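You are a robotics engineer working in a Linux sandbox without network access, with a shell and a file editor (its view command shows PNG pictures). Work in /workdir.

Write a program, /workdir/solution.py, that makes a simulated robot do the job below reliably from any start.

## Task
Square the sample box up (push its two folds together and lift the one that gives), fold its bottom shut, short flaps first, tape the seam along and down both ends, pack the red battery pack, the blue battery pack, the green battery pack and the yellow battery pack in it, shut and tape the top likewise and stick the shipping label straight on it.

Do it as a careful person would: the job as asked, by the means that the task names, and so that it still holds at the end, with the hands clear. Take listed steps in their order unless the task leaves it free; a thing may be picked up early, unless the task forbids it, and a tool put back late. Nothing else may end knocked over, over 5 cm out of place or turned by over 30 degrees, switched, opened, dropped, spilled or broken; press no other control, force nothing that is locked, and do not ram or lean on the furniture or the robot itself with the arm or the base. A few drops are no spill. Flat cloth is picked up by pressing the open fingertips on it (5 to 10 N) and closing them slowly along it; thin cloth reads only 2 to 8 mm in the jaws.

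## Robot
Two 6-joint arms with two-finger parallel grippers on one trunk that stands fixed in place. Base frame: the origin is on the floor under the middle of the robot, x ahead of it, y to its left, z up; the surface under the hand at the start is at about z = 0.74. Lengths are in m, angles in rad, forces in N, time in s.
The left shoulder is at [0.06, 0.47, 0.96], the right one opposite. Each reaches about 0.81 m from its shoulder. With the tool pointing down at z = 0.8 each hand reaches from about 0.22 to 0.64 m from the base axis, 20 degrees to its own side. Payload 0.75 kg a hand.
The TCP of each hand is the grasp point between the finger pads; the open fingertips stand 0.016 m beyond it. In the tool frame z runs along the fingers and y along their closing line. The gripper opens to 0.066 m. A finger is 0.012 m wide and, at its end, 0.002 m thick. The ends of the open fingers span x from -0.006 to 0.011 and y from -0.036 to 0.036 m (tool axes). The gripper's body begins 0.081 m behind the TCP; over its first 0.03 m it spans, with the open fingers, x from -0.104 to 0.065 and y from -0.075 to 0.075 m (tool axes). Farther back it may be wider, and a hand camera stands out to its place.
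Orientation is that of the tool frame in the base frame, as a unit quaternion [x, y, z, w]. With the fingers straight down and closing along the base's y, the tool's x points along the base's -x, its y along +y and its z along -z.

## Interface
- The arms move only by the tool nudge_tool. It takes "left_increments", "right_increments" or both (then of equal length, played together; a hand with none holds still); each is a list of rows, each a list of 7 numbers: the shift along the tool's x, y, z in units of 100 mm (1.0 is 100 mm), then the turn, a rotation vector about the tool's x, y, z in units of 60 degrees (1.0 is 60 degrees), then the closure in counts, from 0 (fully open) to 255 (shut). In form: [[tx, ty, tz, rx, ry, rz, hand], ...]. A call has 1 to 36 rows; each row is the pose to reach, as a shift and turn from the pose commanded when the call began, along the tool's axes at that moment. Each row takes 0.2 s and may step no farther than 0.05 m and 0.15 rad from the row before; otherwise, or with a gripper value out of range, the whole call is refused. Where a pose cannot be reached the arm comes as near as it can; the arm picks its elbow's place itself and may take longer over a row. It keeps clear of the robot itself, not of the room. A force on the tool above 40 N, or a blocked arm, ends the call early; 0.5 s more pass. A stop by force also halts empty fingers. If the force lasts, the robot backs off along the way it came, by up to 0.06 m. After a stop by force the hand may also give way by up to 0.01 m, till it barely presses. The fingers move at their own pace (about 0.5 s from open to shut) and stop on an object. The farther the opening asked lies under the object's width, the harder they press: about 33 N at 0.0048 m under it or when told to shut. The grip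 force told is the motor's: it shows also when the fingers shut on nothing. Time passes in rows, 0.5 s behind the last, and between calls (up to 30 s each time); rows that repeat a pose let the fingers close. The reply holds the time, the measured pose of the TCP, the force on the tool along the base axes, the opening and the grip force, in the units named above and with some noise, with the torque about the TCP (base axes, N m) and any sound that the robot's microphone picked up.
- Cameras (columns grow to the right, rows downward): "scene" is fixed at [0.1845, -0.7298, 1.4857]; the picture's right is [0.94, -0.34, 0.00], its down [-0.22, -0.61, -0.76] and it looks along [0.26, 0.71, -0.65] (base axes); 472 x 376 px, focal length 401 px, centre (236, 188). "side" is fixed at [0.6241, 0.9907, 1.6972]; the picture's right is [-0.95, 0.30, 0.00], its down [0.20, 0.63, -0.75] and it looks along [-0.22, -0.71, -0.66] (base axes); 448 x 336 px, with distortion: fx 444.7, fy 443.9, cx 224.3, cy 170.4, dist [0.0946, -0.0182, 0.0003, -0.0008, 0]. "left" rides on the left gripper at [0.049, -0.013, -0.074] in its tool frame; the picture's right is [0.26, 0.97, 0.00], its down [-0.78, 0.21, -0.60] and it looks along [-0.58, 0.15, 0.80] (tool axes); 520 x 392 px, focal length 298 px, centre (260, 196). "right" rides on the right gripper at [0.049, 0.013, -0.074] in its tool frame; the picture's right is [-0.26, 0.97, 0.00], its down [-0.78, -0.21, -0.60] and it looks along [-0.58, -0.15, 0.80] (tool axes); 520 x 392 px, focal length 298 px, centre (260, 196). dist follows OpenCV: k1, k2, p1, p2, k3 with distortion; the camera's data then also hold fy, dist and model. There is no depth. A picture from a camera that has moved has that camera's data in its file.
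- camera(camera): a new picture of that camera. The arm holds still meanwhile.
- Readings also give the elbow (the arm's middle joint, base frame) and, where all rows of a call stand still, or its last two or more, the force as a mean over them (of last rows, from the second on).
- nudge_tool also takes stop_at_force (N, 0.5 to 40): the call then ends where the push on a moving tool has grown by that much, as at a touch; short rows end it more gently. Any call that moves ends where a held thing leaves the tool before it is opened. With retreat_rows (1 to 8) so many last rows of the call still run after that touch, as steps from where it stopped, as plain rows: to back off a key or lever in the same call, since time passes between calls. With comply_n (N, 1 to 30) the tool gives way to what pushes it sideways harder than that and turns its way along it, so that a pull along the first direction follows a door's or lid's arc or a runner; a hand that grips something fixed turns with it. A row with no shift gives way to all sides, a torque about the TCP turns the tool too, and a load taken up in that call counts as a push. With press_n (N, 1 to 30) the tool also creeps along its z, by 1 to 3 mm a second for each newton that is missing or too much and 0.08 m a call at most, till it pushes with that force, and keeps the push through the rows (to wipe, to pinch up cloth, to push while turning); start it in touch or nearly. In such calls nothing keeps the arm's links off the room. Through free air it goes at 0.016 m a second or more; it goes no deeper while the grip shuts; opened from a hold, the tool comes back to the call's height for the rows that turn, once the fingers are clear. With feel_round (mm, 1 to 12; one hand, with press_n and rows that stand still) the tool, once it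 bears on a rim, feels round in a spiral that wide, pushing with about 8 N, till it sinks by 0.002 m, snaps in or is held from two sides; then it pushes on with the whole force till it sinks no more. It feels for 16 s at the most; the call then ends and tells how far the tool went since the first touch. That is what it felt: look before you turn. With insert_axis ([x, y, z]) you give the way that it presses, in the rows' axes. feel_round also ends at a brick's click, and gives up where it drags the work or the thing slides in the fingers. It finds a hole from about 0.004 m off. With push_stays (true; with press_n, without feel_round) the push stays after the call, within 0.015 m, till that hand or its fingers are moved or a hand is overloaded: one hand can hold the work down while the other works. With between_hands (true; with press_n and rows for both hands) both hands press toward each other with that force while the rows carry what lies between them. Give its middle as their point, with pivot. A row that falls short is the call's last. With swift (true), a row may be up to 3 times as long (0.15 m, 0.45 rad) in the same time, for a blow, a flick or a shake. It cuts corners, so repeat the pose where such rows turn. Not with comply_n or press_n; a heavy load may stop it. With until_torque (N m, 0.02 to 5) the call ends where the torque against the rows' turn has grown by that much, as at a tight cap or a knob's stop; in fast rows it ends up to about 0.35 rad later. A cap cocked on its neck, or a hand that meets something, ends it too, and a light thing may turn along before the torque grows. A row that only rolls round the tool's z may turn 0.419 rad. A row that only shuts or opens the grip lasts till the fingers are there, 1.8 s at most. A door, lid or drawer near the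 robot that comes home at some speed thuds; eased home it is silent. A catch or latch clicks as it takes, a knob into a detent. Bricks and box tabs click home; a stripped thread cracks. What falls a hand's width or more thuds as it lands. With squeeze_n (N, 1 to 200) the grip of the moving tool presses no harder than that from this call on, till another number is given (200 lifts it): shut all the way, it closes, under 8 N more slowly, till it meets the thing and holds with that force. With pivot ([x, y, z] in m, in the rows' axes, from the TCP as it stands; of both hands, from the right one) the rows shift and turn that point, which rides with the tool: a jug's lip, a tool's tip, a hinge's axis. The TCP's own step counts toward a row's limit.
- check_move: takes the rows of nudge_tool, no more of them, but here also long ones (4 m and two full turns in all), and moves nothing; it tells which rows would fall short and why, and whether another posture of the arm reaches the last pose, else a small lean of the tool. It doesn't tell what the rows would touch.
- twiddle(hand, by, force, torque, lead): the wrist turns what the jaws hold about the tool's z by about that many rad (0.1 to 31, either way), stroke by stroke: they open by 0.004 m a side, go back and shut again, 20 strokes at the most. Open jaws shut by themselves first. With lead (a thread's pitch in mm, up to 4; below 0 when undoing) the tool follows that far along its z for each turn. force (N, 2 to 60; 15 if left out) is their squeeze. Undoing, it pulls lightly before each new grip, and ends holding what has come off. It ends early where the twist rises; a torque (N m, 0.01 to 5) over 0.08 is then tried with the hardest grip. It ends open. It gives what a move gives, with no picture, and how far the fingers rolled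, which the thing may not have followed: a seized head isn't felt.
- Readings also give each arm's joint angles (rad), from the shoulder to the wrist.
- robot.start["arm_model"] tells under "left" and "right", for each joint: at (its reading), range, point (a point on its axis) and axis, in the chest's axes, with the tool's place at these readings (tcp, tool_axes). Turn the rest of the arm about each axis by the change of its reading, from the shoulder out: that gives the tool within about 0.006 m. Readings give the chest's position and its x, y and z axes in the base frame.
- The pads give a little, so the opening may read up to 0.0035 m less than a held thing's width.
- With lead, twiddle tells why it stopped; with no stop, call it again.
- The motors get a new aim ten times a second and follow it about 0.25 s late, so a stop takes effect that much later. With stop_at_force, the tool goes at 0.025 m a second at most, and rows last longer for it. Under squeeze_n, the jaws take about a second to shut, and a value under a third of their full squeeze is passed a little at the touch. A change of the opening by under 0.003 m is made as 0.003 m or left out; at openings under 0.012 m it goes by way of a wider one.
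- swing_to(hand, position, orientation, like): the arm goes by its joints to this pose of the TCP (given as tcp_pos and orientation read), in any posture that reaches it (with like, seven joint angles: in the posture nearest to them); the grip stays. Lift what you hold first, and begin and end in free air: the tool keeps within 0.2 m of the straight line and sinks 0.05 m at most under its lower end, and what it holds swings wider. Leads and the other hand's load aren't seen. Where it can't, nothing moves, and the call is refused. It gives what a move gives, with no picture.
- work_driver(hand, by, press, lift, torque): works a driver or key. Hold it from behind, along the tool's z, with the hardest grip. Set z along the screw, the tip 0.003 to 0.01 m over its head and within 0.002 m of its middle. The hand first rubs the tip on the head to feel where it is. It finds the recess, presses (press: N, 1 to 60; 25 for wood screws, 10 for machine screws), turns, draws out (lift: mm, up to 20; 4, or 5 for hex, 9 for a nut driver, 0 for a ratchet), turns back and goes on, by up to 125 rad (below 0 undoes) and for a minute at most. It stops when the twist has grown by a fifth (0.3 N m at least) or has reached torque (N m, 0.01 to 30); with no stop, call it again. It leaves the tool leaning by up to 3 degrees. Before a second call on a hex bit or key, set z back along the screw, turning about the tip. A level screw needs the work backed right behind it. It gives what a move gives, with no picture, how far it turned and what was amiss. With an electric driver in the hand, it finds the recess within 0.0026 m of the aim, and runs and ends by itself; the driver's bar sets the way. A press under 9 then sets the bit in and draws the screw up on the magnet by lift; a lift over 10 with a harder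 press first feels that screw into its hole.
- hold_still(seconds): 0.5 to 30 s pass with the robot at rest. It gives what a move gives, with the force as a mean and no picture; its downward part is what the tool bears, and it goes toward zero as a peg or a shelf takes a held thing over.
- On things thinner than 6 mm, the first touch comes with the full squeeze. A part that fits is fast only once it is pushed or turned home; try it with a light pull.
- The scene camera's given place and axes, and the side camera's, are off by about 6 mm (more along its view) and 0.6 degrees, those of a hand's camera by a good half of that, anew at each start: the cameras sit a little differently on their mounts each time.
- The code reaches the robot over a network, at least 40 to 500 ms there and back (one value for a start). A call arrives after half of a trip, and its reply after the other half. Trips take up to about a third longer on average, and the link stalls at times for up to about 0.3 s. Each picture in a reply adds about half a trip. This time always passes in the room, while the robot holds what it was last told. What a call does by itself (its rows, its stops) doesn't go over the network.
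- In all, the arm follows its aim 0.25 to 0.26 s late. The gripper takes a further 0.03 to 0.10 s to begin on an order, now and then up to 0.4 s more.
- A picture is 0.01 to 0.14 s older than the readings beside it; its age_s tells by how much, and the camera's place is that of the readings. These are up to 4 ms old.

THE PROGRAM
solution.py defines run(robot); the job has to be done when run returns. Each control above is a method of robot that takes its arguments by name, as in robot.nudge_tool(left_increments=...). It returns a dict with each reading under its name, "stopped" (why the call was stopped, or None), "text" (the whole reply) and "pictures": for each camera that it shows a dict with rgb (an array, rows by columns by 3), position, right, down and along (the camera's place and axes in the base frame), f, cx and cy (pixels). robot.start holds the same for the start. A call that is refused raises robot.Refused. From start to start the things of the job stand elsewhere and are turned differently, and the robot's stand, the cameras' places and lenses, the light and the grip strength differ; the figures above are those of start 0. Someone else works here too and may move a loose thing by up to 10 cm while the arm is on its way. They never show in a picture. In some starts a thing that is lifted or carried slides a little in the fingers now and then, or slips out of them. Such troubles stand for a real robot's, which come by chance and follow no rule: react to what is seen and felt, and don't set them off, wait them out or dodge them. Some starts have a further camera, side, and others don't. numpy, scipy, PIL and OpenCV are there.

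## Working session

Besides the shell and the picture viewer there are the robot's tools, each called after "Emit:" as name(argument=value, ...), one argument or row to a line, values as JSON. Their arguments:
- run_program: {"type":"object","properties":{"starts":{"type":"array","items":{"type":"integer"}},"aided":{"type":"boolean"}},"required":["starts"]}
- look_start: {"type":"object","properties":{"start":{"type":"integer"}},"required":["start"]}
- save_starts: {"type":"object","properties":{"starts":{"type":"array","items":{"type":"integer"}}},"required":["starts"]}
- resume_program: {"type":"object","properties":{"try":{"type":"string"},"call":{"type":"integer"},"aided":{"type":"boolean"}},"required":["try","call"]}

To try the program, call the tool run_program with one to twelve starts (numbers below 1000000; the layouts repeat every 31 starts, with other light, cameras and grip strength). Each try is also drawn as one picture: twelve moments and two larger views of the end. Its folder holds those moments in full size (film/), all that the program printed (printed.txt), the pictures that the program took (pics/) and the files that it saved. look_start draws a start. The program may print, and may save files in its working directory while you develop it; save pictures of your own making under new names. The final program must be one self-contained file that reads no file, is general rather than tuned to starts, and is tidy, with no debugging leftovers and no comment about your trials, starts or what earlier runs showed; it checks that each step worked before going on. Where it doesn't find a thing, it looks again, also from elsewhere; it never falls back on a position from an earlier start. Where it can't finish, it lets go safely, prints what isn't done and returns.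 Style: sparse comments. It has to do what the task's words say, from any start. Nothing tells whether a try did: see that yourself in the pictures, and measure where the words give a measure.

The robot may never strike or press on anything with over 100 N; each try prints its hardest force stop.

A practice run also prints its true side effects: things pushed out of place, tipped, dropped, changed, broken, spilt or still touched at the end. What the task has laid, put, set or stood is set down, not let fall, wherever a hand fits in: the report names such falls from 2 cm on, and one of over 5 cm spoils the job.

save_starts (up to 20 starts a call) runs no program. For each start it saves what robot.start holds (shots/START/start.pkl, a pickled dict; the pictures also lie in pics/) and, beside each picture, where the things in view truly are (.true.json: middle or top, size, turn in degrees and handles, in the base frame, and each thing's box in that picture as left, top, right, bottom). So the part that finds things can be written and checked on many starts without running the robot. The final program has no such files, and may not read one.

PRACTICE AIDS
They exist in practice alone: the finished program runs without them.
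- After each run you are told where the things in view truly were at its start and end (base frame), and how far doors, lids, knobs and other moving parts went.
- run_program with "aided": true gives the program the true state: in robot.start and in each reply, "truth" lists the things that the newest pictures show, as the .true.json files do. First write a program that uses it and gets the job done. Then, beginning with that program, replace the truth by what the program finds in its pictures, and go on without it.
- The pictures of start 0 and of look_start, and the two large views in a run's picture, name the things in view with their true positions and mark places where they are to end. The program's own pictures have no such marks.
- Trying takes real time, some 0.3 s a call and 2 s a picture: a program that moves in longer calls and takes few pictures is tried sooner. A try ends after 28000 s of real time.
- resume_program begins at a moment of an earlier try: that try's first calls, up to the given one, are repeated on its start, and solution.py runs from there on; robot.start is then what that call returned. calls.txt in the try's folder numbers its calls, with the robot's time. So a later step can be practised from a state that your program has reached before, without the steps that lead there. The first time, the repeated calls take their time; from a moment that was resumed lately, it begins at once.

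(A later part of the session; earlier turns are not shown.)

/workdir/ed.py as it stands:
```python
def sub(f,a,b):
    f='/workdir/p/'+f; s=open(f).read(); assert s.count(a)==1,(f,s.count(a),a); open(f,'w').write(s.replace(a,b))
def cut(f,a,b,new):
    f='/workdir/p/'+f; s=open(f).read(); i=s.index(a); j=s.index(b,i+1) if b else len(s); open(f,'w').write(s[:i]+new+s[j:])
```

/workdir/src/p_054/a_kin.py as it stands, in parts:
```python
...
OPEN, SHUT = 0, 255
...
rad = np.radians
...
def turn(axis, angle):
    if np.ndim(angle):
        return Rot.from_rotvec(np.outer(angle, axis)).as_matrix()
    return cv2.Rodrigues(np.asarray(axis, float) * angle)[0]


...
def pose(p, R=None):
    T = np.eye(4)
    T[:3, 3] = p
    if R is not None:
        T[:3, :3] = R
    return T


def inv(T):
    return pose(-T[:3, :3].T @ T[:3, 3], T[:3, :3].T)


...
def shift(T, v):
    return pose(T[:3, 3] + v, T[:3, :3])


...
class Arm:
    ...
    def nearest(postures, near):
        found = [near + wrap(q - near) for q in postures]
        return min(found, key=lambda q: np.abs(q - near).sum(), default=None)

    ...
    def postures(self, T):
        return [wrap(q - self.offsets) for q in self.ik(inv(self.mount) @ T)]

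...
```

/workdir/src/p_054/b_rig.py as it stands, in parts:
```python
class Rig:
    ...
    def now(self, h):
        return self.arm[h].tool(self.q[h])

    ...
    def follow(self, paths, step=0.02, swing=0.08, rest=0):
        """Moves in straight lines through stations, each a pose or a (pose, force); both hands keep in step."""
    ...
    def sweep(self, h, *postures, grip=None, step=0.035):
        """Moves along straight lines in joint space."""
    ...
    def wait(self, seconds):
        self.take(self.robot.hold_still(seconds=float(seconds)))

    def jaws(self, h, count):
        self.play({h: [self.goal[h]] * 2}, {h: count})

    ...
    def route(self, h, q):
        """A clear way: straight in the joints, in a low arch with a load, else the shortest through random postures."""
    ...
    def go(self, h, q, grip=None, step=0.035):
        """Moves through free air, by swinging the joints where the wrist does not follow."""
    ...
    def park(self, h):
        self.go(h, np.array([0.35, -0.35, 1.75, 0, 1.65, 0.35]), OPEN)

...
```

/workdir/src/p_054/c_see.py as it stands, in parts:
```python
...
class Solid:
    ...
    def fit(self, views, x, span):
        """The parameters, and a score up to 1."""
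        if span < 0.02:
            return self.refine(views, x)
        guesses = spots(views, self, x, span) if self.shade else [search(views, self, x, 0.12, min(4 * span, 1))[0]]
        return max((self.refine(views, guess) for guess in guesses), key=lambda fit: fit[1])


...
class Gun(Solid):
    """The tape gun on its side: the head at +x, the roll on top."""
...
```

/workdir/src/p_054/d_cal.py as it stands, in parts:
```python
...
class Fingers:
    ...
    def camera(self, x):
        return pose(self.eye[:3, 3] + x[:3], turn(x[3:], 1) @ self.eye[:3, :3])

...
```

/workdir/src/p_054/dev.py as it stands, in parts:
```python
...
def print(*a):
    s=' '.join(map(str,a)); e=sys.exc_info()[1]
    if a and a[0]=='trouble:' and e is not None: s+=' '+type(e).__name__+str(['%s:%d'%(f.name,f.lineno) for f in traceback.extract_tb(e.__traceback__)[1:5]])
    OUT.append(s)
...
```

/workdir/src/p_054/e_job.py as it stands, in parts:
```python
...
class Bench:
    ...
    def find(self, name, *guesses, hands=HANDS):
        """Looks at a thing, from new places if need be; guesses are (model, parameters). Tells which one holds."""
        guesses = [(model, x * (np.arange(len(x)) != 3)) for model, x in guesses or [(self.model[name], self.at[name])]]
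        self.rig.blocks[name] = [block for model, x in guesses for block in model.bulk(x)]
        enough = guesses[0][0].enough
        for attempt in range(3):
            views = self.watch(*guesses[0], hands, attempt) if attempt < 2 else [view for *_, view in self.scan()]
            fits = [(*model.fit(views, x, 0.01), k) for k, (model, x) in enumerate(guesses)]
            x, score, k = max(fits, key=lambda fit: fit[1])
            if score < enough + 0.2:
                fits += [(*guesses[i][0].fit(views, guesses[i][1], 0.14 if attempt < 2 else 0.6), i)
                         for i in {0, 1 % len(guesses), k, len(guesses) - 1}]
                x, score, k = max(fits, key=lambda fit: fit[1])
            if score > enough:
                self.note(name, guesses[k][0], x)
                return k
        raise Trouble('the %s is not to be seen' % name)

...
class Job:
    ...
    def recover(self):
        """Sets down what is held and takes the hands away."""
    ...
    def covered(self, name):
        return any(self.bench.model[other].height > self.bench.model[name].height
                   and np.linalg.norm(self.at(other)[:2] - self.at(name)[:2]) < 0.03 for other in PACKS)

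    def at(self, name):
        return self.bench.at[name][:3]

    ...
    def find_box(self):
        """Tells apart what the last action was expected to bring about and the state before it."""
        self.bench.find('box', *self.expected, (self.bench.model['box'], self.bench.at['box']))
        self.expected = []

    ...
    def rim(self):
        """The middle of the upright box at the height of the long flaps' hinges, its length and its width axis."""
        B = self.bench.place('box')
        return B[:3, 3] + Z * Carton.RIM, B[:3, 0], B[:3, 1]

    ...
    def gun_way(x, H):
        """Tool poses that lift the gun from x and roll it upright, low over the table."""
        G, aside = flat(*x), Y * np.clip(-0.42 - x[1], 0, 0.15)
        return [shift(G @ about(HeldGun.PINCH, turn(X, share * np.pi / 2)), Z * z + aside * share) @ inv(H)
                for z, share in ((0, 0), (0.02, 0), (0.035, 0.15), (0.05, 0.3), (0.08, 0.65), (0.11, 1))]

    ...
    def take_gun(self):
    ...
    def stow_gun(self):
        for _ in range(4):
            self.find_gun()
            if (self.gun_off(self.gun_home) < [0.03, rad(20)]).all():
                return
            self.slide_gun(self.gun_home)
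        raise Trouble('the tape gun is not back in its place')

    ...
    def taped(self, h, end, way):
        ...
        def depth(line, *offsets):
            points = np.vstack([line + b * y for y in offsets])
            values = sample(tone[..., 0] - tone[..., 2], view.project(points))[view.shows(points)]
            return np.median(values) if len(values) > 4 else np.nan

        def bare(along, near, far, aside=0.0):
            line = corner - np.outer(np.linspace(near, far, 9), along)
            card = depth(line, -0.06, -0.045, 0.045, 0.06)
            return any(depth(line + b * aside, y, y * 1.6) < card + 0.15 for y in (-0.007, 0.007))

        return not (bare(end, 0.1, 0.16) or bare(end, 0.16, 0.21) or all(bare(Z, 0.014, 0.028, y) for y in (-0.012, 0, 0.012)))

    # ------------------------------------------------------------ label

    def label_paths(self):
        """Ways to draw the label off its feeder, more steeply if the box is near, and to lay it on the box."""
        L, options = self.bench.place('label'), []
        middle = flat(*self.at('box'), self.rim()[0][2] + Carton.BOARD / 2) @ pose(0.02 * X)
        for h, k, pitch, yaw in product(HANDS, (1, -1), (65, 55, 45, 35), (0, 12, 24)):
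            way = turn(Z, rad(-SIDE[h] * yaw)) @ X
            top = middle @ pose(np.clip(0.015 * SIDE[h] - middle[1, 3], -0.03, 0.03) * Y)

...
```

```bash
cd /workdir; cat > e.py <<'E'
from ed import *
f='e_job.py'
cut(f,"        def bare(along, near, far, aside=0.0):","\n    # ------------------------------------------------------------ label",'''        def covered(along, near, far):
            line = corner - np.outer(np.linspace(near, far, 9), along)
            card = depth(line, -0.06, -0.045, 0.045, 0.06)
            return [not depth(line, y, y * 1.6) < card + 0.15 for y in (-0.007, 0.007)]

        return all(covered(end, 0.1, 0.16) + covered(end, 0.16, 0.21)) and any(covered(Z, 0.014, 0.028))
''')
sub(f,"""                fits += [(*guesses[i][0].fit(views, guesses[i][1], 0.14 if attempt < 2 else 0.6), i)
                         for i in {0, 1 % len(guesses), k, len(guesses) - 1}]
                x, score, k = max(fits, key=lambda fit: fit[1])
""","""                fits = [(*guesses[i][0].fit(views, guesses[i][1], 0.14 if attempt < 2 else 0.6), i)
                        for i in {0, 1 % len(guesses), k, len(guesses) - 1}]
                x, score, k = max([(x, score + 0.07 * (score > enough), k)] + fits, key=lambda fit: fit[1])
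""")
E
python3 e.py; cat > exp.py <<'E'
def truth_gun(job,spy,tag):
    n0=spy.n
    for c in CFG['cams']:
        if c in('side','scene'): cv2.imwrite('d%s_%s.png'%(tag,c),spy.camera(camera=c)['pictures'][c]['rgb'][...,::-1])
    T=[t for t in spy.truth if t['n']>n0 and t['name']=='red tape gun'][-1:]
    print('DROP',tag,[{k:v for k,v in t.items() if k not in('name','n','size')} for t in T])
def drop_test(job,spy,todo):
    rig=job.rig; h='right'; arm=rig.arm[h]
    for i,(kind,f) in enumerate(todo):
        rig.park('left'); job.take_gun(); top,a,b=job.rim()
        def roll(d,z,pitch):
            R=turn(b,rad(pitch))@np.column_stack([a,Z,-b]); return pose(top+a*d+Z*z-R@Gun.ROLLER,R)@inv(job.gun)
        goal=[q for q in arm.postures(shift(roll(0.13,0.06,60),-b*0.15)) if q[4]>0][0]
        if kind=='back':
            rig.go(h,goal,step=0.04); rig.follow({h:[roll(0.13,0.1,60),roll(0,0.1,55),roll(-0.138,0.1,35),roll(-0.138,0.085,35)]},step=0.03)
            goal=arm.nearest(arm.postures(job.gun_way(job.at('gun'),job.gun)[-1]),job.gun_rest)
        way=np.array([rig.goal[h]]+list(rig.route(h,goal))); s=np.r_[0,np.cumsum(np.linalg.norm(np.diff(way,axis=0),axis=1))]; s/=s[-1]
        rig.sweep(h,*way[1:][s[1:]<f],np.array([np.interp(f,s,c) for c in way.T]),step=0.04)
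        G=rig.now(h)@job.gun; print('from',kind,f,G[:3,3].round(2),'head',G[:3,0].round(1),'side',G[:3,2].round(1))
        rig.jaws(h,OPEN); rig.wait(1); rig.jaws(h,SHUT); job.recover(); truth_gun(job,spy,'%d'%i)
        job.find_box(); job.stow_gun()
    raise SystemExit
E
./mk.sh "$(cat exp.py)
CFG.update(fix=False,strict=False,resume=['054_start17'],do='drop_test(job,spy,[(\"out\",0.1),(\"back\",0.85),(\"out\",0.3),(\"back\",0.65),(\"out\",0.7),(\"back\",0.45),(\"out\",0.9),(\"back\",0.25),(\"out\",0.5)])')"
```

```text
(no output)
```

Emit:
resume_program(
  try="054_start17",
  call=302,
  aided=true,
)

```text
start 17: the program ran to its end; ended at 1055 s after 236 calls; force stops 0; side effects: none; picture: runs/055_start17/film.png
truly, at the start (base frame, m): sample box middle [0.409, -0.066, 0.742], turned -87.0 degrees; battery pack middle [0.412, 0.116, 0.75], turned -28.0 degrees; sample box inside top [0.37, -0.068, 0.818], turned -87.0 degrees; battery pack middle [0.297, 0.239, 0.75], turned -73.0 degrees; battery pack middle [0.619, -0.056, 0.75], turned 66.0 degrees; battery pack middle [0.525, 0.123, 0.75], turned 87.0 degrees; shipping label middle [0.634, 0.095, 0.815], turned -88.0 degrees; sample box back bottom flap middle [0.333, -0.22, 0.751], turned to 0.0 degrees (shut 90.0, open 0.0); sample box front bottom flap middle [0.325, -0.07, 0.742], turned to 0.0 degrees (shut 90.0, open 0.0); sample box left bottom flap middle [0.328, -0.035, 0.748], turned to 0.0 degrees (shut 90.0, open 0.0); sample box back wall middle [0.416, -0.216, 0.751], turned to 178.0 degrees (shut 90.0, open 0.0); sample box right bottom flap middle [0.338, -0.255, 0.744], turned to -0.0 degrees (shut 90.0, open 0.0); sample box left wall middle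 [0.407, -0.031, 0.748], turned to 2.0 degrees (shut 90.0, open 0.0); clipboard middle [0.5, 0.325, 0.746], turned -88.0 degrees; sample box right wall middle [0.418, -0.251, 0.744], turned to 2.0 degrees (shut 90.0, open 0.0); sample box left top flap middle [0.487, -0.027, 0.748], turned to 0.0 degrees (shut 90.0, open 0.0)
truly, at the end (base frame, m): sample box middle [0.364, -0.123, 0.861], turned -1.0 degrees; battery pack middle [0.514, 0.196, 0.75], turned 0.0 degrees; battery pack middle [0.297, 0.239, 0.75], turned -73.0 degrees; battery pack middle [0.58, -0.226, 0.75], turned 90.0 degrees; battery pack middle [0.309, 0.357, 0.75], turned -2.0 degrees; shipping label middle [0.634, 0.095, 0.815], turned -88.0 degrees; sample box front bottom flap middle [0.364, -0.095, 0.933], turned to 47.3 degrees (shut 90.0, open 0.0); red tape gun middle [0.416, -0.247, 0.775], turned 34.0 degrees; sample box left bottom flap middle [0.294, -0.046, 0.903], turned to 90.3 degrees (shut 90.0, open 0.0); sample box right bottom flap middle [0.442, -0.046, 0.903], turned to 90.9 degrees (shut 90.0, open 0.0); sample box left wall middle [0.256, -0.044, 0.861], turned to 87.7 degrees (shut 90.0, open 0.0); sample box back bottom flap middle [0.371, 0.002, 0.933], turned to 47.8 degrees (shut 90.0, open 0.0); clipboard middle [0.5, 0.325, 0.746], turned -88.0 degrees; sample box front top flap middle [0.364, -0.122, 0.778], turned to 1.5 degrees (shut 90.0, open 0.0); sample box back wall middle [0.372, 0.031, 0.861], turned to 92.3 degrees (shut 90.0, open 0.0)
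truly, parts that move: sample box back bottom flap turns from 90 (shut) to 0 (open) degrees: 0 at the start, 0 to 90.3 on the way, 47.8 at the end; sample box front bottom flap turns from 90 (shut) to 0 (open) degrees: 0 at the start, -1.3 to 90.3 on the way, 47.3 at the end; sample box left bottom flap turns from 90 (shut) to 0 (open) degrees: 0 at the start, 0 to 152.9 on the way, 90.3 at the end; sample box back wall turns from 90 (shut) to 0 (open) degrees: 178 at the start, 45 to 178 on the way, 92.3 at the end; sample box right bottom flap turns from 90 (shut) to 0 (open) degrees: -0 at the start, -0 to 153.6 on the way, 90.9 at the end; sample box left wall turns from 90 (shut) to 0 (open) degrees: 2 at the start, 2 to 135 on the way, 87.7 at the end; sample box right wall turns from 90 (shut) to 0 (open) degrees: 2 at the start, 2 to 135 on the way, 87.7 at the end; sample box left top flap turns from 90 (shut) to 0 (open) degrees: 0 at the start, 0 to 0 on the way, 0 at the end
[]
FAILED Trouble('the gun is not to be seen') [('<module>', 1), ('drop_test', 2373), ('stow_gun', 1982), ('find_gun', 1881), ('find', 2254), ('find', 1152)]
```

```bash
cd /workdir; ls runs/055_start17 | head -50; grep -E "from|DROP|trouble|seen" runs/055_start17/out.txt | cut -c1-220 | head -40; cat exp.py; wc -l p/*.py
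```

```text
calls.txt
d0_scene.png
d0_side.png
d1_scene.png
d1_side.png
d2_scene.png
d2_side.png
film
film.png
log.pkl
out.txt
pics
printed.txt
solution.py
from out 0.1 [ 0.5  -0.39  0.91] head [0.9 0.3 0.3] side [ 0.1 -0.9  0.4]
DROP 0 [{'centre': [0.472, -0.37, 0.769], 'yaw': 19.0, 'tilt': 0, 'foot_top_z': [0.74, 0.798], 'handles': [[0.39, -0.417, 0.769]]}]
from back 0.85 [ 0.42 -0.3   0.95] head [0.5 0.8 0.3] side [ 0.5 -0.6  0.6]
DROP 1 [{'centre': [0.381, -0.344, 0.769], 'yaw': 71.0, 'tilt': 0, 'foot_top_z': [0.74, 0.798], 'handles': [[0.367, -0.438, 0.769]]}]
from out 0.3 [ 0.47 -0.33  0.95] head [0.3 0.8 0.5] side [-0.1 -0.5  0.8]
DROP 2 [{'centre': [0.416, -0.247, 0.775], 'yaw': 34.0, 'tilt': 13, 'foot_top_z': [0.727, 0.822], 'handles': [[0.348, -0.314, 0.775]]}]
FAILED Trouble('the gun is not to be seen') [('<module>', 1), ('drop_test', 2373), ('stow_gun', 1982), ('find_gun', 1881), ('find', 2254), ('find', 1152)]
def truth_gun(job,spy,tag):
    n0=spy.n
    for c in CFG['cams']:
        if c in('side','scene'): cv2.imwrite('d%s_%s.png'%(tag,c),spy.camera(camera=c)['pictures'][c]['rgb'][...,::-1])
    T=[t for t in spy.truth if t['n']>n0 and t['name']=='red tape gun'][-1:]
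    print('DROP',tag,[{k:v for k,v in t.items() if k not in('name','n','size')} for t in T])
def drop_test(job,spy,todo):
    rig=job.rig; h='right'; arm=rig.arm[h]
    for i,(kind,f) in enumerate(todo):
        rig.park('left'); job.take_gun(); top,a,b=job.rim()
        def roll(d,z,pitch):
            R=turn(b,rad(pitch))@np.column_stack([a,Z,-b]); return pose(top+a*d+Z*z-R@Gun.ROLLER,R)@inv(job.gun)
        goal=[q for q in arm.postures(shift(roll(0.13,0.06,60),-b*0.15)) if q[4]>0][0]
        if kind=='back':
            rig.go(h,goal,step=0.04); rig.follow({h:[roll(0.13,0.1,60),roll(0,0.1,55),roll(-0.138,0.1,35),roll(-0.138,0.085,35)]},step=0.03)
            goal=arm.nearest(arm.postures(job.gun_way(job.at('gun'),job.gun)[-1]),job.gun_rest)
        way=np.array([rig.goal[h]]+list(rig.route(h,goal))); s=np.r_[0,np.cumsum(np.linalg.norm(np.diff(way,axis=0),axis=1))]; s/=s[-1]
        rig.sweep(h,*way[1:][s[1:]<f],np.array([np.interp(f,s,c) for c in way.T]),step=0.04)
        G=rig.now(h)@job.gun; print('from',kind,f,G[:3,3].round(2),'head',G[:3,0].round(1),'side',G[:3,2].round(1))
        rig.jaws(h,OPEN); rig.wait(1); rig.jaws(h,SHUT); job.recover(); truth_gun(job,spy,'%d'%i)
        job.find_box(); job.stow_gun()
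    raise SystemExit
   241 p/a_kin.py
   264 p/b_rig.py
   411 p/c_see.py
   128 p/d_cal.py
    35 p/dense.py
   167 p/dev.py
  1141 p/e_job.py
    32 p/x1.py
    15 p/z_run.py
  2434 total
```

```bash
cd /workdir; python3 tools.py v/a.png 2 2 runs/055_start17/d2_side.png runs/055_start17/d2_scene.png; cat p/z_run.py; cat mkf.sh; cat p/c_see.py
```

```text
def run(robot):
    job = Job(robot)
    steps, undone = job.steps(), []
    for k, (text, action, *args) in enumerate(steps):
        try:
            job.attempt(action, *args)
        except Trouble:
            undone.append(text)
            if action != job.stow_gun:
                undone += [step[0] for step in steps[k + 1:]]
                break
    job.recover()
    print('not done: ' + '; '.join(undone) if undone else 'done')
#!/bin/sh
cd /workdir/p; cat [a-h]_*.py z_run.py > ../solution.py; python3 -m py_compile ../solution.py


# ---------------------------------------------------------------- pictures

def sample(image, uv):
    shape = uv.shape[:-1]
    uv = uv.reshape(-1, 2).astype(np.float32)
    grid = np.pad(uv, ((0, -len(uv) % 512 or 512), (0, 0))).reshape(-1, 512, 2)
    values = cv2.remap(image, grid, None, cv2.INTER_LINEAR, borderValue=0)
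    return values.reshape(-1, *image.shape[2:])[:len(uv)].reshape(shape + image.shape[2:])


def strokes(lines, spacing=0.005):
    """Points along straight lines, and their directions."""
    points, ways = [], []
    for a, b in np.asarray(lines, float):
        n = max(2, int(np.linalg.norm(b - a) / spacing))
        points.append(a + np.outer((np.arange(n) + 0.5) / n, b - a))
        ways.append(np.tile(unit(b - a), (n, 1)))
    return np.vstack(points), np.vstack(ways)


class View:
    def __init__(self, picture, place):
        self.picture, self.rgb = picture, np.asarray(picture['rgb'], np.uint8)
        self.f, self.middle = picture['f'], np.array([picture['cx'], picture['cy']]) - 0.5
        self.place = place
        self.free = np.ones(self.rgb.shape[:2], np.float32)
        self.free[[0, -1]] = self.free[:, [0, -1]] = 0
        self.reliefs = {}
        tone = np.log(cv2.GaussianBlur(self.rgb.astype(np.float32), (0, 0), 0.7) + 12)
        self.tone = tone - 0.45 * tone.mean(2, keepdims=True)

    def project(self, points):
        p = apply(inv(self.place), points)
        return p[..., :2] / np.maximum(p[..., 2:], 0.01) * self.f + self.middle

    def rays(self, uv):
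        return unit(np.c_[(uv - self.middle) / self.f, np.ones(len(uv))]) @ self.place[:3, :3].T

    def ground(self, uv, height):
        rays = self.rays(uv)
        return self.place[:3, 3] + rays * ((height - self.place[2, 3]) / np.minimum(rays[:, 2], -1e-3))[:, None]

    def shows(self, points):
        return sample(self.free, self.project(points)) > 0.99

    def relief(self, blur):
        """Edge strength for six directions of the edge's normal."""
        if blur not in self.reliefs:
            dx, dy = (cv2.Sobel(self.tone, -1, *k) / 4 for k in ((1, 0), (0, 1)))
            self.reliefs[blur] = []
            for a in np.arange(6) * np.pi / 6:
                across, along = (np.linalg.norm(dx * np.cos(b) + dy * np.sin(b), axis=2) for b in (a, a + np.pi / 2))
                layer = (np.clip((across - along - 0.02) / 0.1, 0, 1) * self.free * 255).astype(np.uint8)
                self.reliefs[blur].append(cv2.GaussianBlur(cv2.dilate(layer, np.ones((blur, blur))), (0, 0), blur / 2))
        return self.reliefs[blur]

    def support(self, model, x, offsets, blur):
        """How well the edges in the picture bear the model out, for each of several shifts."""
        points, ways = model.lines(x)
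        k = np.flatnonzero(model.visible(x, points, self))
        normal = self.normals(points[k], ways[k])[1]
        bins = np.round(np.arctan2(normal[:, 1], normal[:, 0]) * 6 / np.pi).astype(int) % 6
        score = np.zeros(len(offsets))
        for b in set(bins):
            uv = self.project(points[k][bins == b] + offsets[:, None])
            score += (sample(self.relief(blur)[b], uv) / 255 - 0.25 * sample(self.free, uv)).sum(1)
        return score

    def normals(self, points, ways):
        uv = self.project(points)
        along = unit(self.project(points + 1e-3 * ways) - uv + 1e-9)
        return uv, along[..., ::-1] * [-1, 1]

    def edges(self, points, ways, reach):
        """For points on lines: the nearest strong edge across the line, the line's normal and the edge's weight."""
        uv, normal = self.normals(points, ways)
        s = np.arange(-reach - 1.5, reach + 1.6, 0.5)
        across = uv[:, None] + normal[:, None] * s[:, None]
        profile = sum(sample(self.tone, across + k * normal[:, None, ::-1] * [1, -1]) for k in (-1.5, 0, 1.5)) / 3
        slope = np.linalg.norm(profile[:, 4:] - profile[:, :-4], axis=-1)
        slope[sample(self.free, across).min(1) < 0.99] = 0
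        left, here, right, s = slope[:, :-2], slope[:, 1:-1], slope[:, 2:], s[3:-3]
        merit = np.sqrt(here) * np.exp(-0.5 * (s / reach) ** 2) * (here > left) * (here >= right)
        k = np.arange(len(uv)), merit.argmax(1)
        fine = 0.25 * (right[k] - left[k]) / np.maximum(2 * here[k] - left[k] - right[k], 1e-6)
        weight = np.clip((here[k] - 0.03) / 0.09, 0, 1) * (merit[k] > 0)
        return uv + normal * (s[k[1]] + np.clip(fine, -0.5, 0.5))[:, None], normal, weight


def snap(views, model, x, spread, reaches=(5, 3, 2, 2)):
    """Fits the parameters of a model to the edges in the views; also gives the share of its lines that were found."""
    guess = x = np.array(x, float)
    for reach in reaches:
        points, ways = model.lines(x)
        found = []
        for view in views:
            k = np.flatnonzero(model.visible(x, points, view) & view.shows(points))
            if len(k):
                found.append((view, k, *view.edges(points[k], ways[k], reach)))
        if sum(len(e[1]) for e in found) < 12:
            return x, 0.0

        def misses(x):
            points = model.lines(x)[0]
            return np.concatenate([((v.project(points[k]) - uv) * n).sum(1) for v, k, uv, n, _ in found])

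        weight = np.concatenate([e[4] for e in found])
        for _ in range(4):
            e = misses(x)
            J = np.column_stack([(misses(x + d) - e) / 0.01 for d in np.diag(spread) * 0.01])
            w = weight / (1 + (e / (0.3 * reach)) ** 2) / reach
            x = x - spread * np.linalg.solve(J.T * w @ J + np.eye(len(x)), J.T * w @ e + (x - guess) / spread)
    return x, float(np.mean(weight * (np.abs(misses(x)) < 1)))


def search(views, model, x, span, twist):
    """Fits a model whose place on the table is known only roughly."""
    x = np.array(x, float)
    step = 0.004 if span < 0.05 else 0.008
    offsets = np.array(list(product(*[np.arange(-span, span + 1e-6, step)] * 2, [0])))
    turns = np.arange(-twist, twist + 1e-6, step * 8)
    score = np.array([sum(v.support(model, x + np.eye(len(x))[2] * a, offsets, 3 if span < 0.05 else 6) for v in views)
                      for a in turns])
    fits = []
    for _ in range(3):
        i, j = np.unravel_index(score.argmax(), score.shape)
        fits.append(snap(views, model, x + np.r_[offsets[j, :2], turns[i], np.zeros(len(x) - 3)], model.spread,
                         (7, 5, 3, 2, 2)))
        score[np.ix_(np.abs(turns - turns[i]) < 0.07, np.linalg.norm(offsets - offsets[j], axis=1) < 0.009)] = -1e9
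    return max(fits, key=lambda fit: fit[1])


def ground_map(height, step, low=(0.15, -0.85), high=(0.8, 0.6)):
    x, y = np.meshgrid(np.arange(low[0], high[0], step), np.arange(low[1], high[1], step), indexing='ij')
    return np.stack([x, y, np.full_like(x, height)], -1)


def shade(rgb, name):
    r, g, b = np.moveaxis(np.log(cv2.GaussianBlur(rgb.astype(np.float32), (0, 0), 0.8) + 6), -1, 0)
    rg, gb = r - g, g - b
    brown = (rg > 0.12) & (rg < 0.5) & (gb > 0.12) & (gb < 0.66) & (r > 3.7)
    if name == 'card':
        return brown * np.clip((r - np.median(r[brown]) if brown.any() else 0) * 1.5 + 0.5, 0, 1)
    return {'red': (rg > 0.58) & (gb < 0.3), 'blue': (rg < -0.22) & (gb < -0.24), 'green': (rg < -0.22) & (gb > 0.15),
            'yellow': (gb > 0.85) & (rg < 0.42) & (gb > 2.6 * rg), 'brown': brown,
            'white': (np.abs(rg - 0.03) < 0.12) & (np.abs(gb - 0.06) < 0.14) & (g > 4.95)}[name]


def top_view(views, name, height, step):
    """How much of a shade the views show at each place of a level plane, and whether any of them shows it."""
    grid = ground_map(height, step)
    total, count = np.zeros((2, *grid.shape[:2]), np.float32)
    for view in views:
        uv = view.project(grid)
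        rays = grid - view.place[:3, 3]
        weight = sample(view.free, uv) * (unit(rays)[..., 2] ** 4 * (rays[..., 2] < 0))
        total += weight * sample(shade(view.rgb, name).astype(np.float32), uv)
        count += weight
    return grid, total / np.maximum(count, 1e-6), count > 0.02


def spots(views, model, x, span, step=0.003):
    """The two places near x where the model's shape shows best in its shade."""
    grid, field, seen = top_view(views, model.shade, TABLE + model.height, step)
    field = np.where(seen, field, 0.3 if model.shade == 'card' else 0).astype(np.float32)
    n = int(model.radius / step) + 6
    local = np.stack(np.meshgrid(*[np.arange(-n, n + 1) * step] * 2, indexing='ij'), -1)
    turns, scores, found = x[2] + np.arange(-model.twist, model.twist, 0.07), [], []
    for a in turns:
        inside = model.shape(local @ turn(Z, a)[:2, :2]).astype(np.float32)
        ring = cv2.dilate(inside, np.ones((9, 9))) - inside
        scores.append(cv2.filter2D(field, -1, inside / inside.sum() - ring / ring.sum(), borderType=cv2.BORDER_CONSTANT))
    score = np.where(np.linalg.norm(grid[..., :2] - x[:2], axis=-1) < span, np.max(scores, 0), -1)
    for _ in range(2):
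        k = np.unravel_index(score.argmax(), score.shape)
        found.append(np.r_[grid[k][:2], turns[np.argmax([layer[k] for layer in scores])], x[3:]])
        score[np.linalg.norm(grid - grid[k], axis=-1) < 0.04] = -1
    return found


# ---------------------------------------------------------------- things

def hidden(points, eye, blocks):
    behind = np.zeros(len(points), bool)
    for T, half in blocks:
        p = apply(inv(T), points)
        d = apply(inv(T), eye) - p + 1e-9
        t = (np.multiply.outer([[-1], [1]], np.maximum(np.asarray(half) - 2e-4, 0)) - p) / d
        behind |= t.min(0).max(1).clip(1e-4) < t.max(0).min(1).clip(None, 1)
    return behind


class Solid:
    """A thing made of blocks, outlined by their silhouettes. Parameters: x, y, yaw and an error of height."""
    spread = np.array([0.01, 0.01, 0.1, 0.001])
    shade, enough, play, rims = None, 0.5, 0.006, {}

    @classmethod
    def rim(cls, half):
        key = tuple(half)
        if key not in cls.rims:
            rows = []
            for k, s, t in product(range(3), (1, -1), (1, -1)):
                way, a, b = np.roll(np.eye(3), -k, 0) * [[1], [s], [t]]
                if half[k] > 0.004:
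                    points, ways = strokes([[(a + b - way) * half, (a + b + way) * half]], 0.007)
                    rows.append(np.stack([points, ways, ways * 0 + a, ways * 0 + b]))
            cls.rims[key] = np.concatenate(rows, 1)
        return cls.rims[key]

    def outline(self, x):
        parts = [self.rim(half) @ T[:3, :3].T + np.outer([1, 0, 0, 0], T[:3, 3])[:, None] for T, half in self.blocks(x)]
        return np.concatenate(parts, 1)

    def lines(self, x):
        return self.outline(x)[:2]

    def visible(self, x, points, view):
        eye = view.place[:3, 3]
        facing = (self.outline(x)[2:] * (eye - points)).sum(-1) > 0
        return (facing[0] != facing[1]) & ~hidden(points, eye, self.blocks(x))

    def bulk(self, x):
        return self.blocks(x)

    def likeness(self, views, x):
        return 1.0

    def refine(self, views, x):
        x, share = search(views, self, x, 0.012, 0.065)
        return x, share * self.likeness(views, x)

    def fit(self, views, x, span):
        """The parameters, and a score up to 1."""
        if span < 0.02:
            return self.refine(views, x)
        guesses = spots(views, self, x, span) if self.shade else [search(views, self, x, 0.12, min(4 * span, 1))[0]]
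        return max((self.refine(views, guess) for guess in guesses), key=lambda fit: fit[1])


class Slab(Solid):
    """A level block of one shade whose top is at the given height."""
    twist = np.pi / 2

    def __init__(self, shade, size, height):
        self.shade, self.half, self.height = shade, np.array(size) / 2, height
        self.radius = np.linalg.norm(self.half)

    def shape(self, p):
        return (np.abs(p) < self.half[:2]).all(-1)

    def place(self, x):
        return flat(*x[:3], TABLE + self.height - self.half[2] + x[3])

    def blocks(self, x):
        return [(self.place(x), self.half)]

    def likeness(self, views, x):
        """Whether the top shows enough of the shade."""
        points = apply(self.place(x), np.array(list(product(*[np.linspace(-0.9, 0.9, 9)] * 2, [1]))) * self.half)
        shown = np.concatenate([sample(shade(v.rgb, self.shade).astype(np.float32), v.project(points))[v.shows(points)]
                                for v in views])
        return min(1.0, shown.sum() / max(len(shown), 20) / 0.45)


class Pack(Slab):
    THICK = 0.02

    def __init__(self, colour, height=THICK):
        super().__init__(colour, (0.108, 0.051, self.THICK), height)


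class PackOnEdge(Slab):
    def __init__(self, colour):
        super().__init__(colour, (0.108, Pack.THICK, 0.051), 0.051)


class Label(Slab):
    """The label on its feeder, with its near end overhanging."""
    twist, play = rad(50), 0.014

    def __init__(self, height=0.075):
        super().__init__('white', (0.114, 0.076, 0.0005), height)

    def bulk(self, x):
        return self.blocks(x) + [(flat(*x[:3]) @ pose([0.026, 0, 0.0375]), (0.059, 0.06, 0.0375))]


class Carton(Solid):
    """The box on its side, on its end or upright. Further parameters: the skew, and the angles of the flaps at one
    end, inward from straight: the long ones at +y and -y, the short ones at +x and -x."""
    LONG, WIDE, BOARD, FLAP = 0.11, 0.075, 0.0036, 0.075
    RIM, LOW_RIM = 0.0455, 0.0418
    spread = np.array([0.01, 0.01, 0.1, 0.001, 0.03, 0.1, 0.1, 0.1, 0.1])
    enough = 0.3

    def __init__(self, stance, other_end=0):
        self.stance, self.other_end = stance, rad(other_end)

    def place(self, x):
        height, R = {'side': (self.BOARD + self.WIDE * np.cos(x[4]), turn(X, np.pi / 2)),
                     'end': (self.BOARD + self.LONG, turn(Y, -np.pi / 2)),
                     'upright': (self.RIM + (self.BOARD / 2 if self.other_end else self.FLAP), None)}[self.stance]
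        return flat(*x[:3], TABLE + x[3] + height) @ pose([0, 0, 0], R)

    def blocks(self, x):
        B, out, t = self.place(x), [], self.BOARD / 2
        side = np.array([np.sin(x[4]), np.cos(x[4]), 0])
        across = np.cross(side, Z)
        walls = [(k * side * self.WIDE, k * Y, self.LONG, self.RIM) for k in (1, -1)]
        walls += [(k * X * self.LONG, k * across, self.WIDE, self.LOW_RIM) for k in (1, -1)]
        for (middle, normal, half, rim), angle in zip(walls, np.minimum(x[5:], rad(93))):
            W = B @ pose(middle + normal * t, frame(Z, normal))
            out.append((W, (half, t, rim)))
            for end, a in ((1, angle), (-1, self.other_end)):
                hinge = W @ pose(end * rim * Z, turn(X, end * a))
                out.append((hinge @ pose(end * Z * self.FLAP / 2), (half - 0.002, t, self.FLAP / 2)))
        return out

    def bulk(self, x):
        return self.blocks(x) + [(self.place(x), (self.LONG, self.WIDE * np.cos(x[4]), 0.02))]

    def refine(self, views, x):
        x = super().refine(views, x)[0]
        for k in range(4, 9):
            trials = x + np.outer(np.arange(-12, 13) * (0.025 if k == 4 else 0.07), np.eye(9)[k])
            x = max(trials, key=lambda t: sum(v.support(self, t, np.zeros((1, 3)), 3)[0] for v in views)
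                    - 5 * abs(t[k] - x[k]))
        return snap(views, self, x, self.spread)


class StiffCarton(Carton):
    """The box with its skew and its flaps taken as known."""
    spread = np.r_[Solid.spread, [0.002] * 5]
    refine = Solid.refine


class FlatCarton(StiffCarton):
    shade, height, radius, twist = 'card', 0.011, 0.23, rad(60)
    REST = 0, rad(88), 0, 0, 0, 0

    def __init__(self):
        super().__init__('side')

    def shape(self, p):
        return (np.abs(p) < [0.185, 0.12]).all(-1)

    def bulk(self, x):
        return [(flat(*x[:3], TABLE + 0.006), (0.187, 0.121, 0.006))]


class Gun(Solid):
    """The tape gun on its side: the head at +x, the roll on top."""
    ROLL, ROLLER = np.array([0.037, 0.0095, 0.029]), np.array([0.1425, -0.0505, 0.029])
    HANDLE = pose([-0.0893, -0.017, 0.029]), (0.0642, 0.0095, 0.0175)
    CIRCLES = (0.054, 0.053), (0.054, 0.005), (0.037, 0.055)
    BALLS = np.array([[*ROLL, 0.058], [0.12, -0.03, 0.029, 0.04], [-0.09, -0.017, 0.029, 0.022],
                      [-0.135, -0.017, 0.029, 0.022]])
    shade, height, radius, twist = 'red', 0.05, 0.17, np.pi

    def shape(self, p):
        handle = (np.abs(p - self.HANDLE[0][:2, 3]) < self.HANDLE[1][:2]).all(-1)
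        return handle | (np.linalg.norm(p - self.ROLL[:2], axis=-1) < 0.037)

    def place(self, x):
        return flat(*x[:3], TABLE + x[3])

    def blocks(self, x):
        return [(self.place(x) @ self.HANDLE[0], self.HANDLE[1])]

    def bulk(self, x):
        return self.blocks(x) + [(self.place(x) @ pose([0.07, 0, 0.029]), (0.09, 0.066, 0.029))]

    def outline(self, x):
        a = np.arange(60) * np.pi / 30
        out = np.c_[np.cos(a), np.sin(a), 0 * a]
        rings = [np.stack([np.r_[self.ROLL[:2], z] + r * out, np.cross(Z, out), out * (r > 0.05) - Z * (r < 0.05),
                           0 * out + Z * np.sign(z - 0.029)]) for r, z in self.CIRCLES]
        T = self.place(x)
        rings = np.concatenate(rings, 1) @ T[:3, :3].T + np.outer([1, 0, 0, 0], T[:3, 3])[:, None]
        return np.concatenate([super().outline(x), rings], 1)

    def visible(self, x, points, view):
        core = [(self.place(x) @ pose(self.ROLL, turn(Z, a)), (0.0375, 0.0375, 0.024)) for a in (0, 0.52, 1.05)]
        return super().visible(x, points, view) & ~hidden(points, view.place[:3, 3], core)


class StandingGun(Gun):
    """The gun on its roller and the end of its handle."""
    height = 0.03

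    def shape(self, p):
        return (np.abs(p - [-0.086, 0]) < [0.0642, 0.0175]).all(-1)

    def place(self, x):
        return super().place(x) @ pose([0, 0.029, 0.0452], turn(Y, -0.12) @ turn(X, np.pi / 2))


class HeldGun(Gun):
    """The gun as it may have shifted and turned in the fingers."""
    PINCH = np.array([-0.03, -0.017, 0.0065])
    GRIPPED = inv(tip(PINCH, lean(X, 44), -Y))
    spread = np.array([0.004, 0.0005, 0.003, 0.01, 0.06, 0.01])

    def __init__(self, expected):
        self.expected = expected

    def place(self, x):
        return self.expected @ shift(about(self.PINCH + [-0.011, 0, 0.012], turn(x[3:], 1)), x[:3])
```

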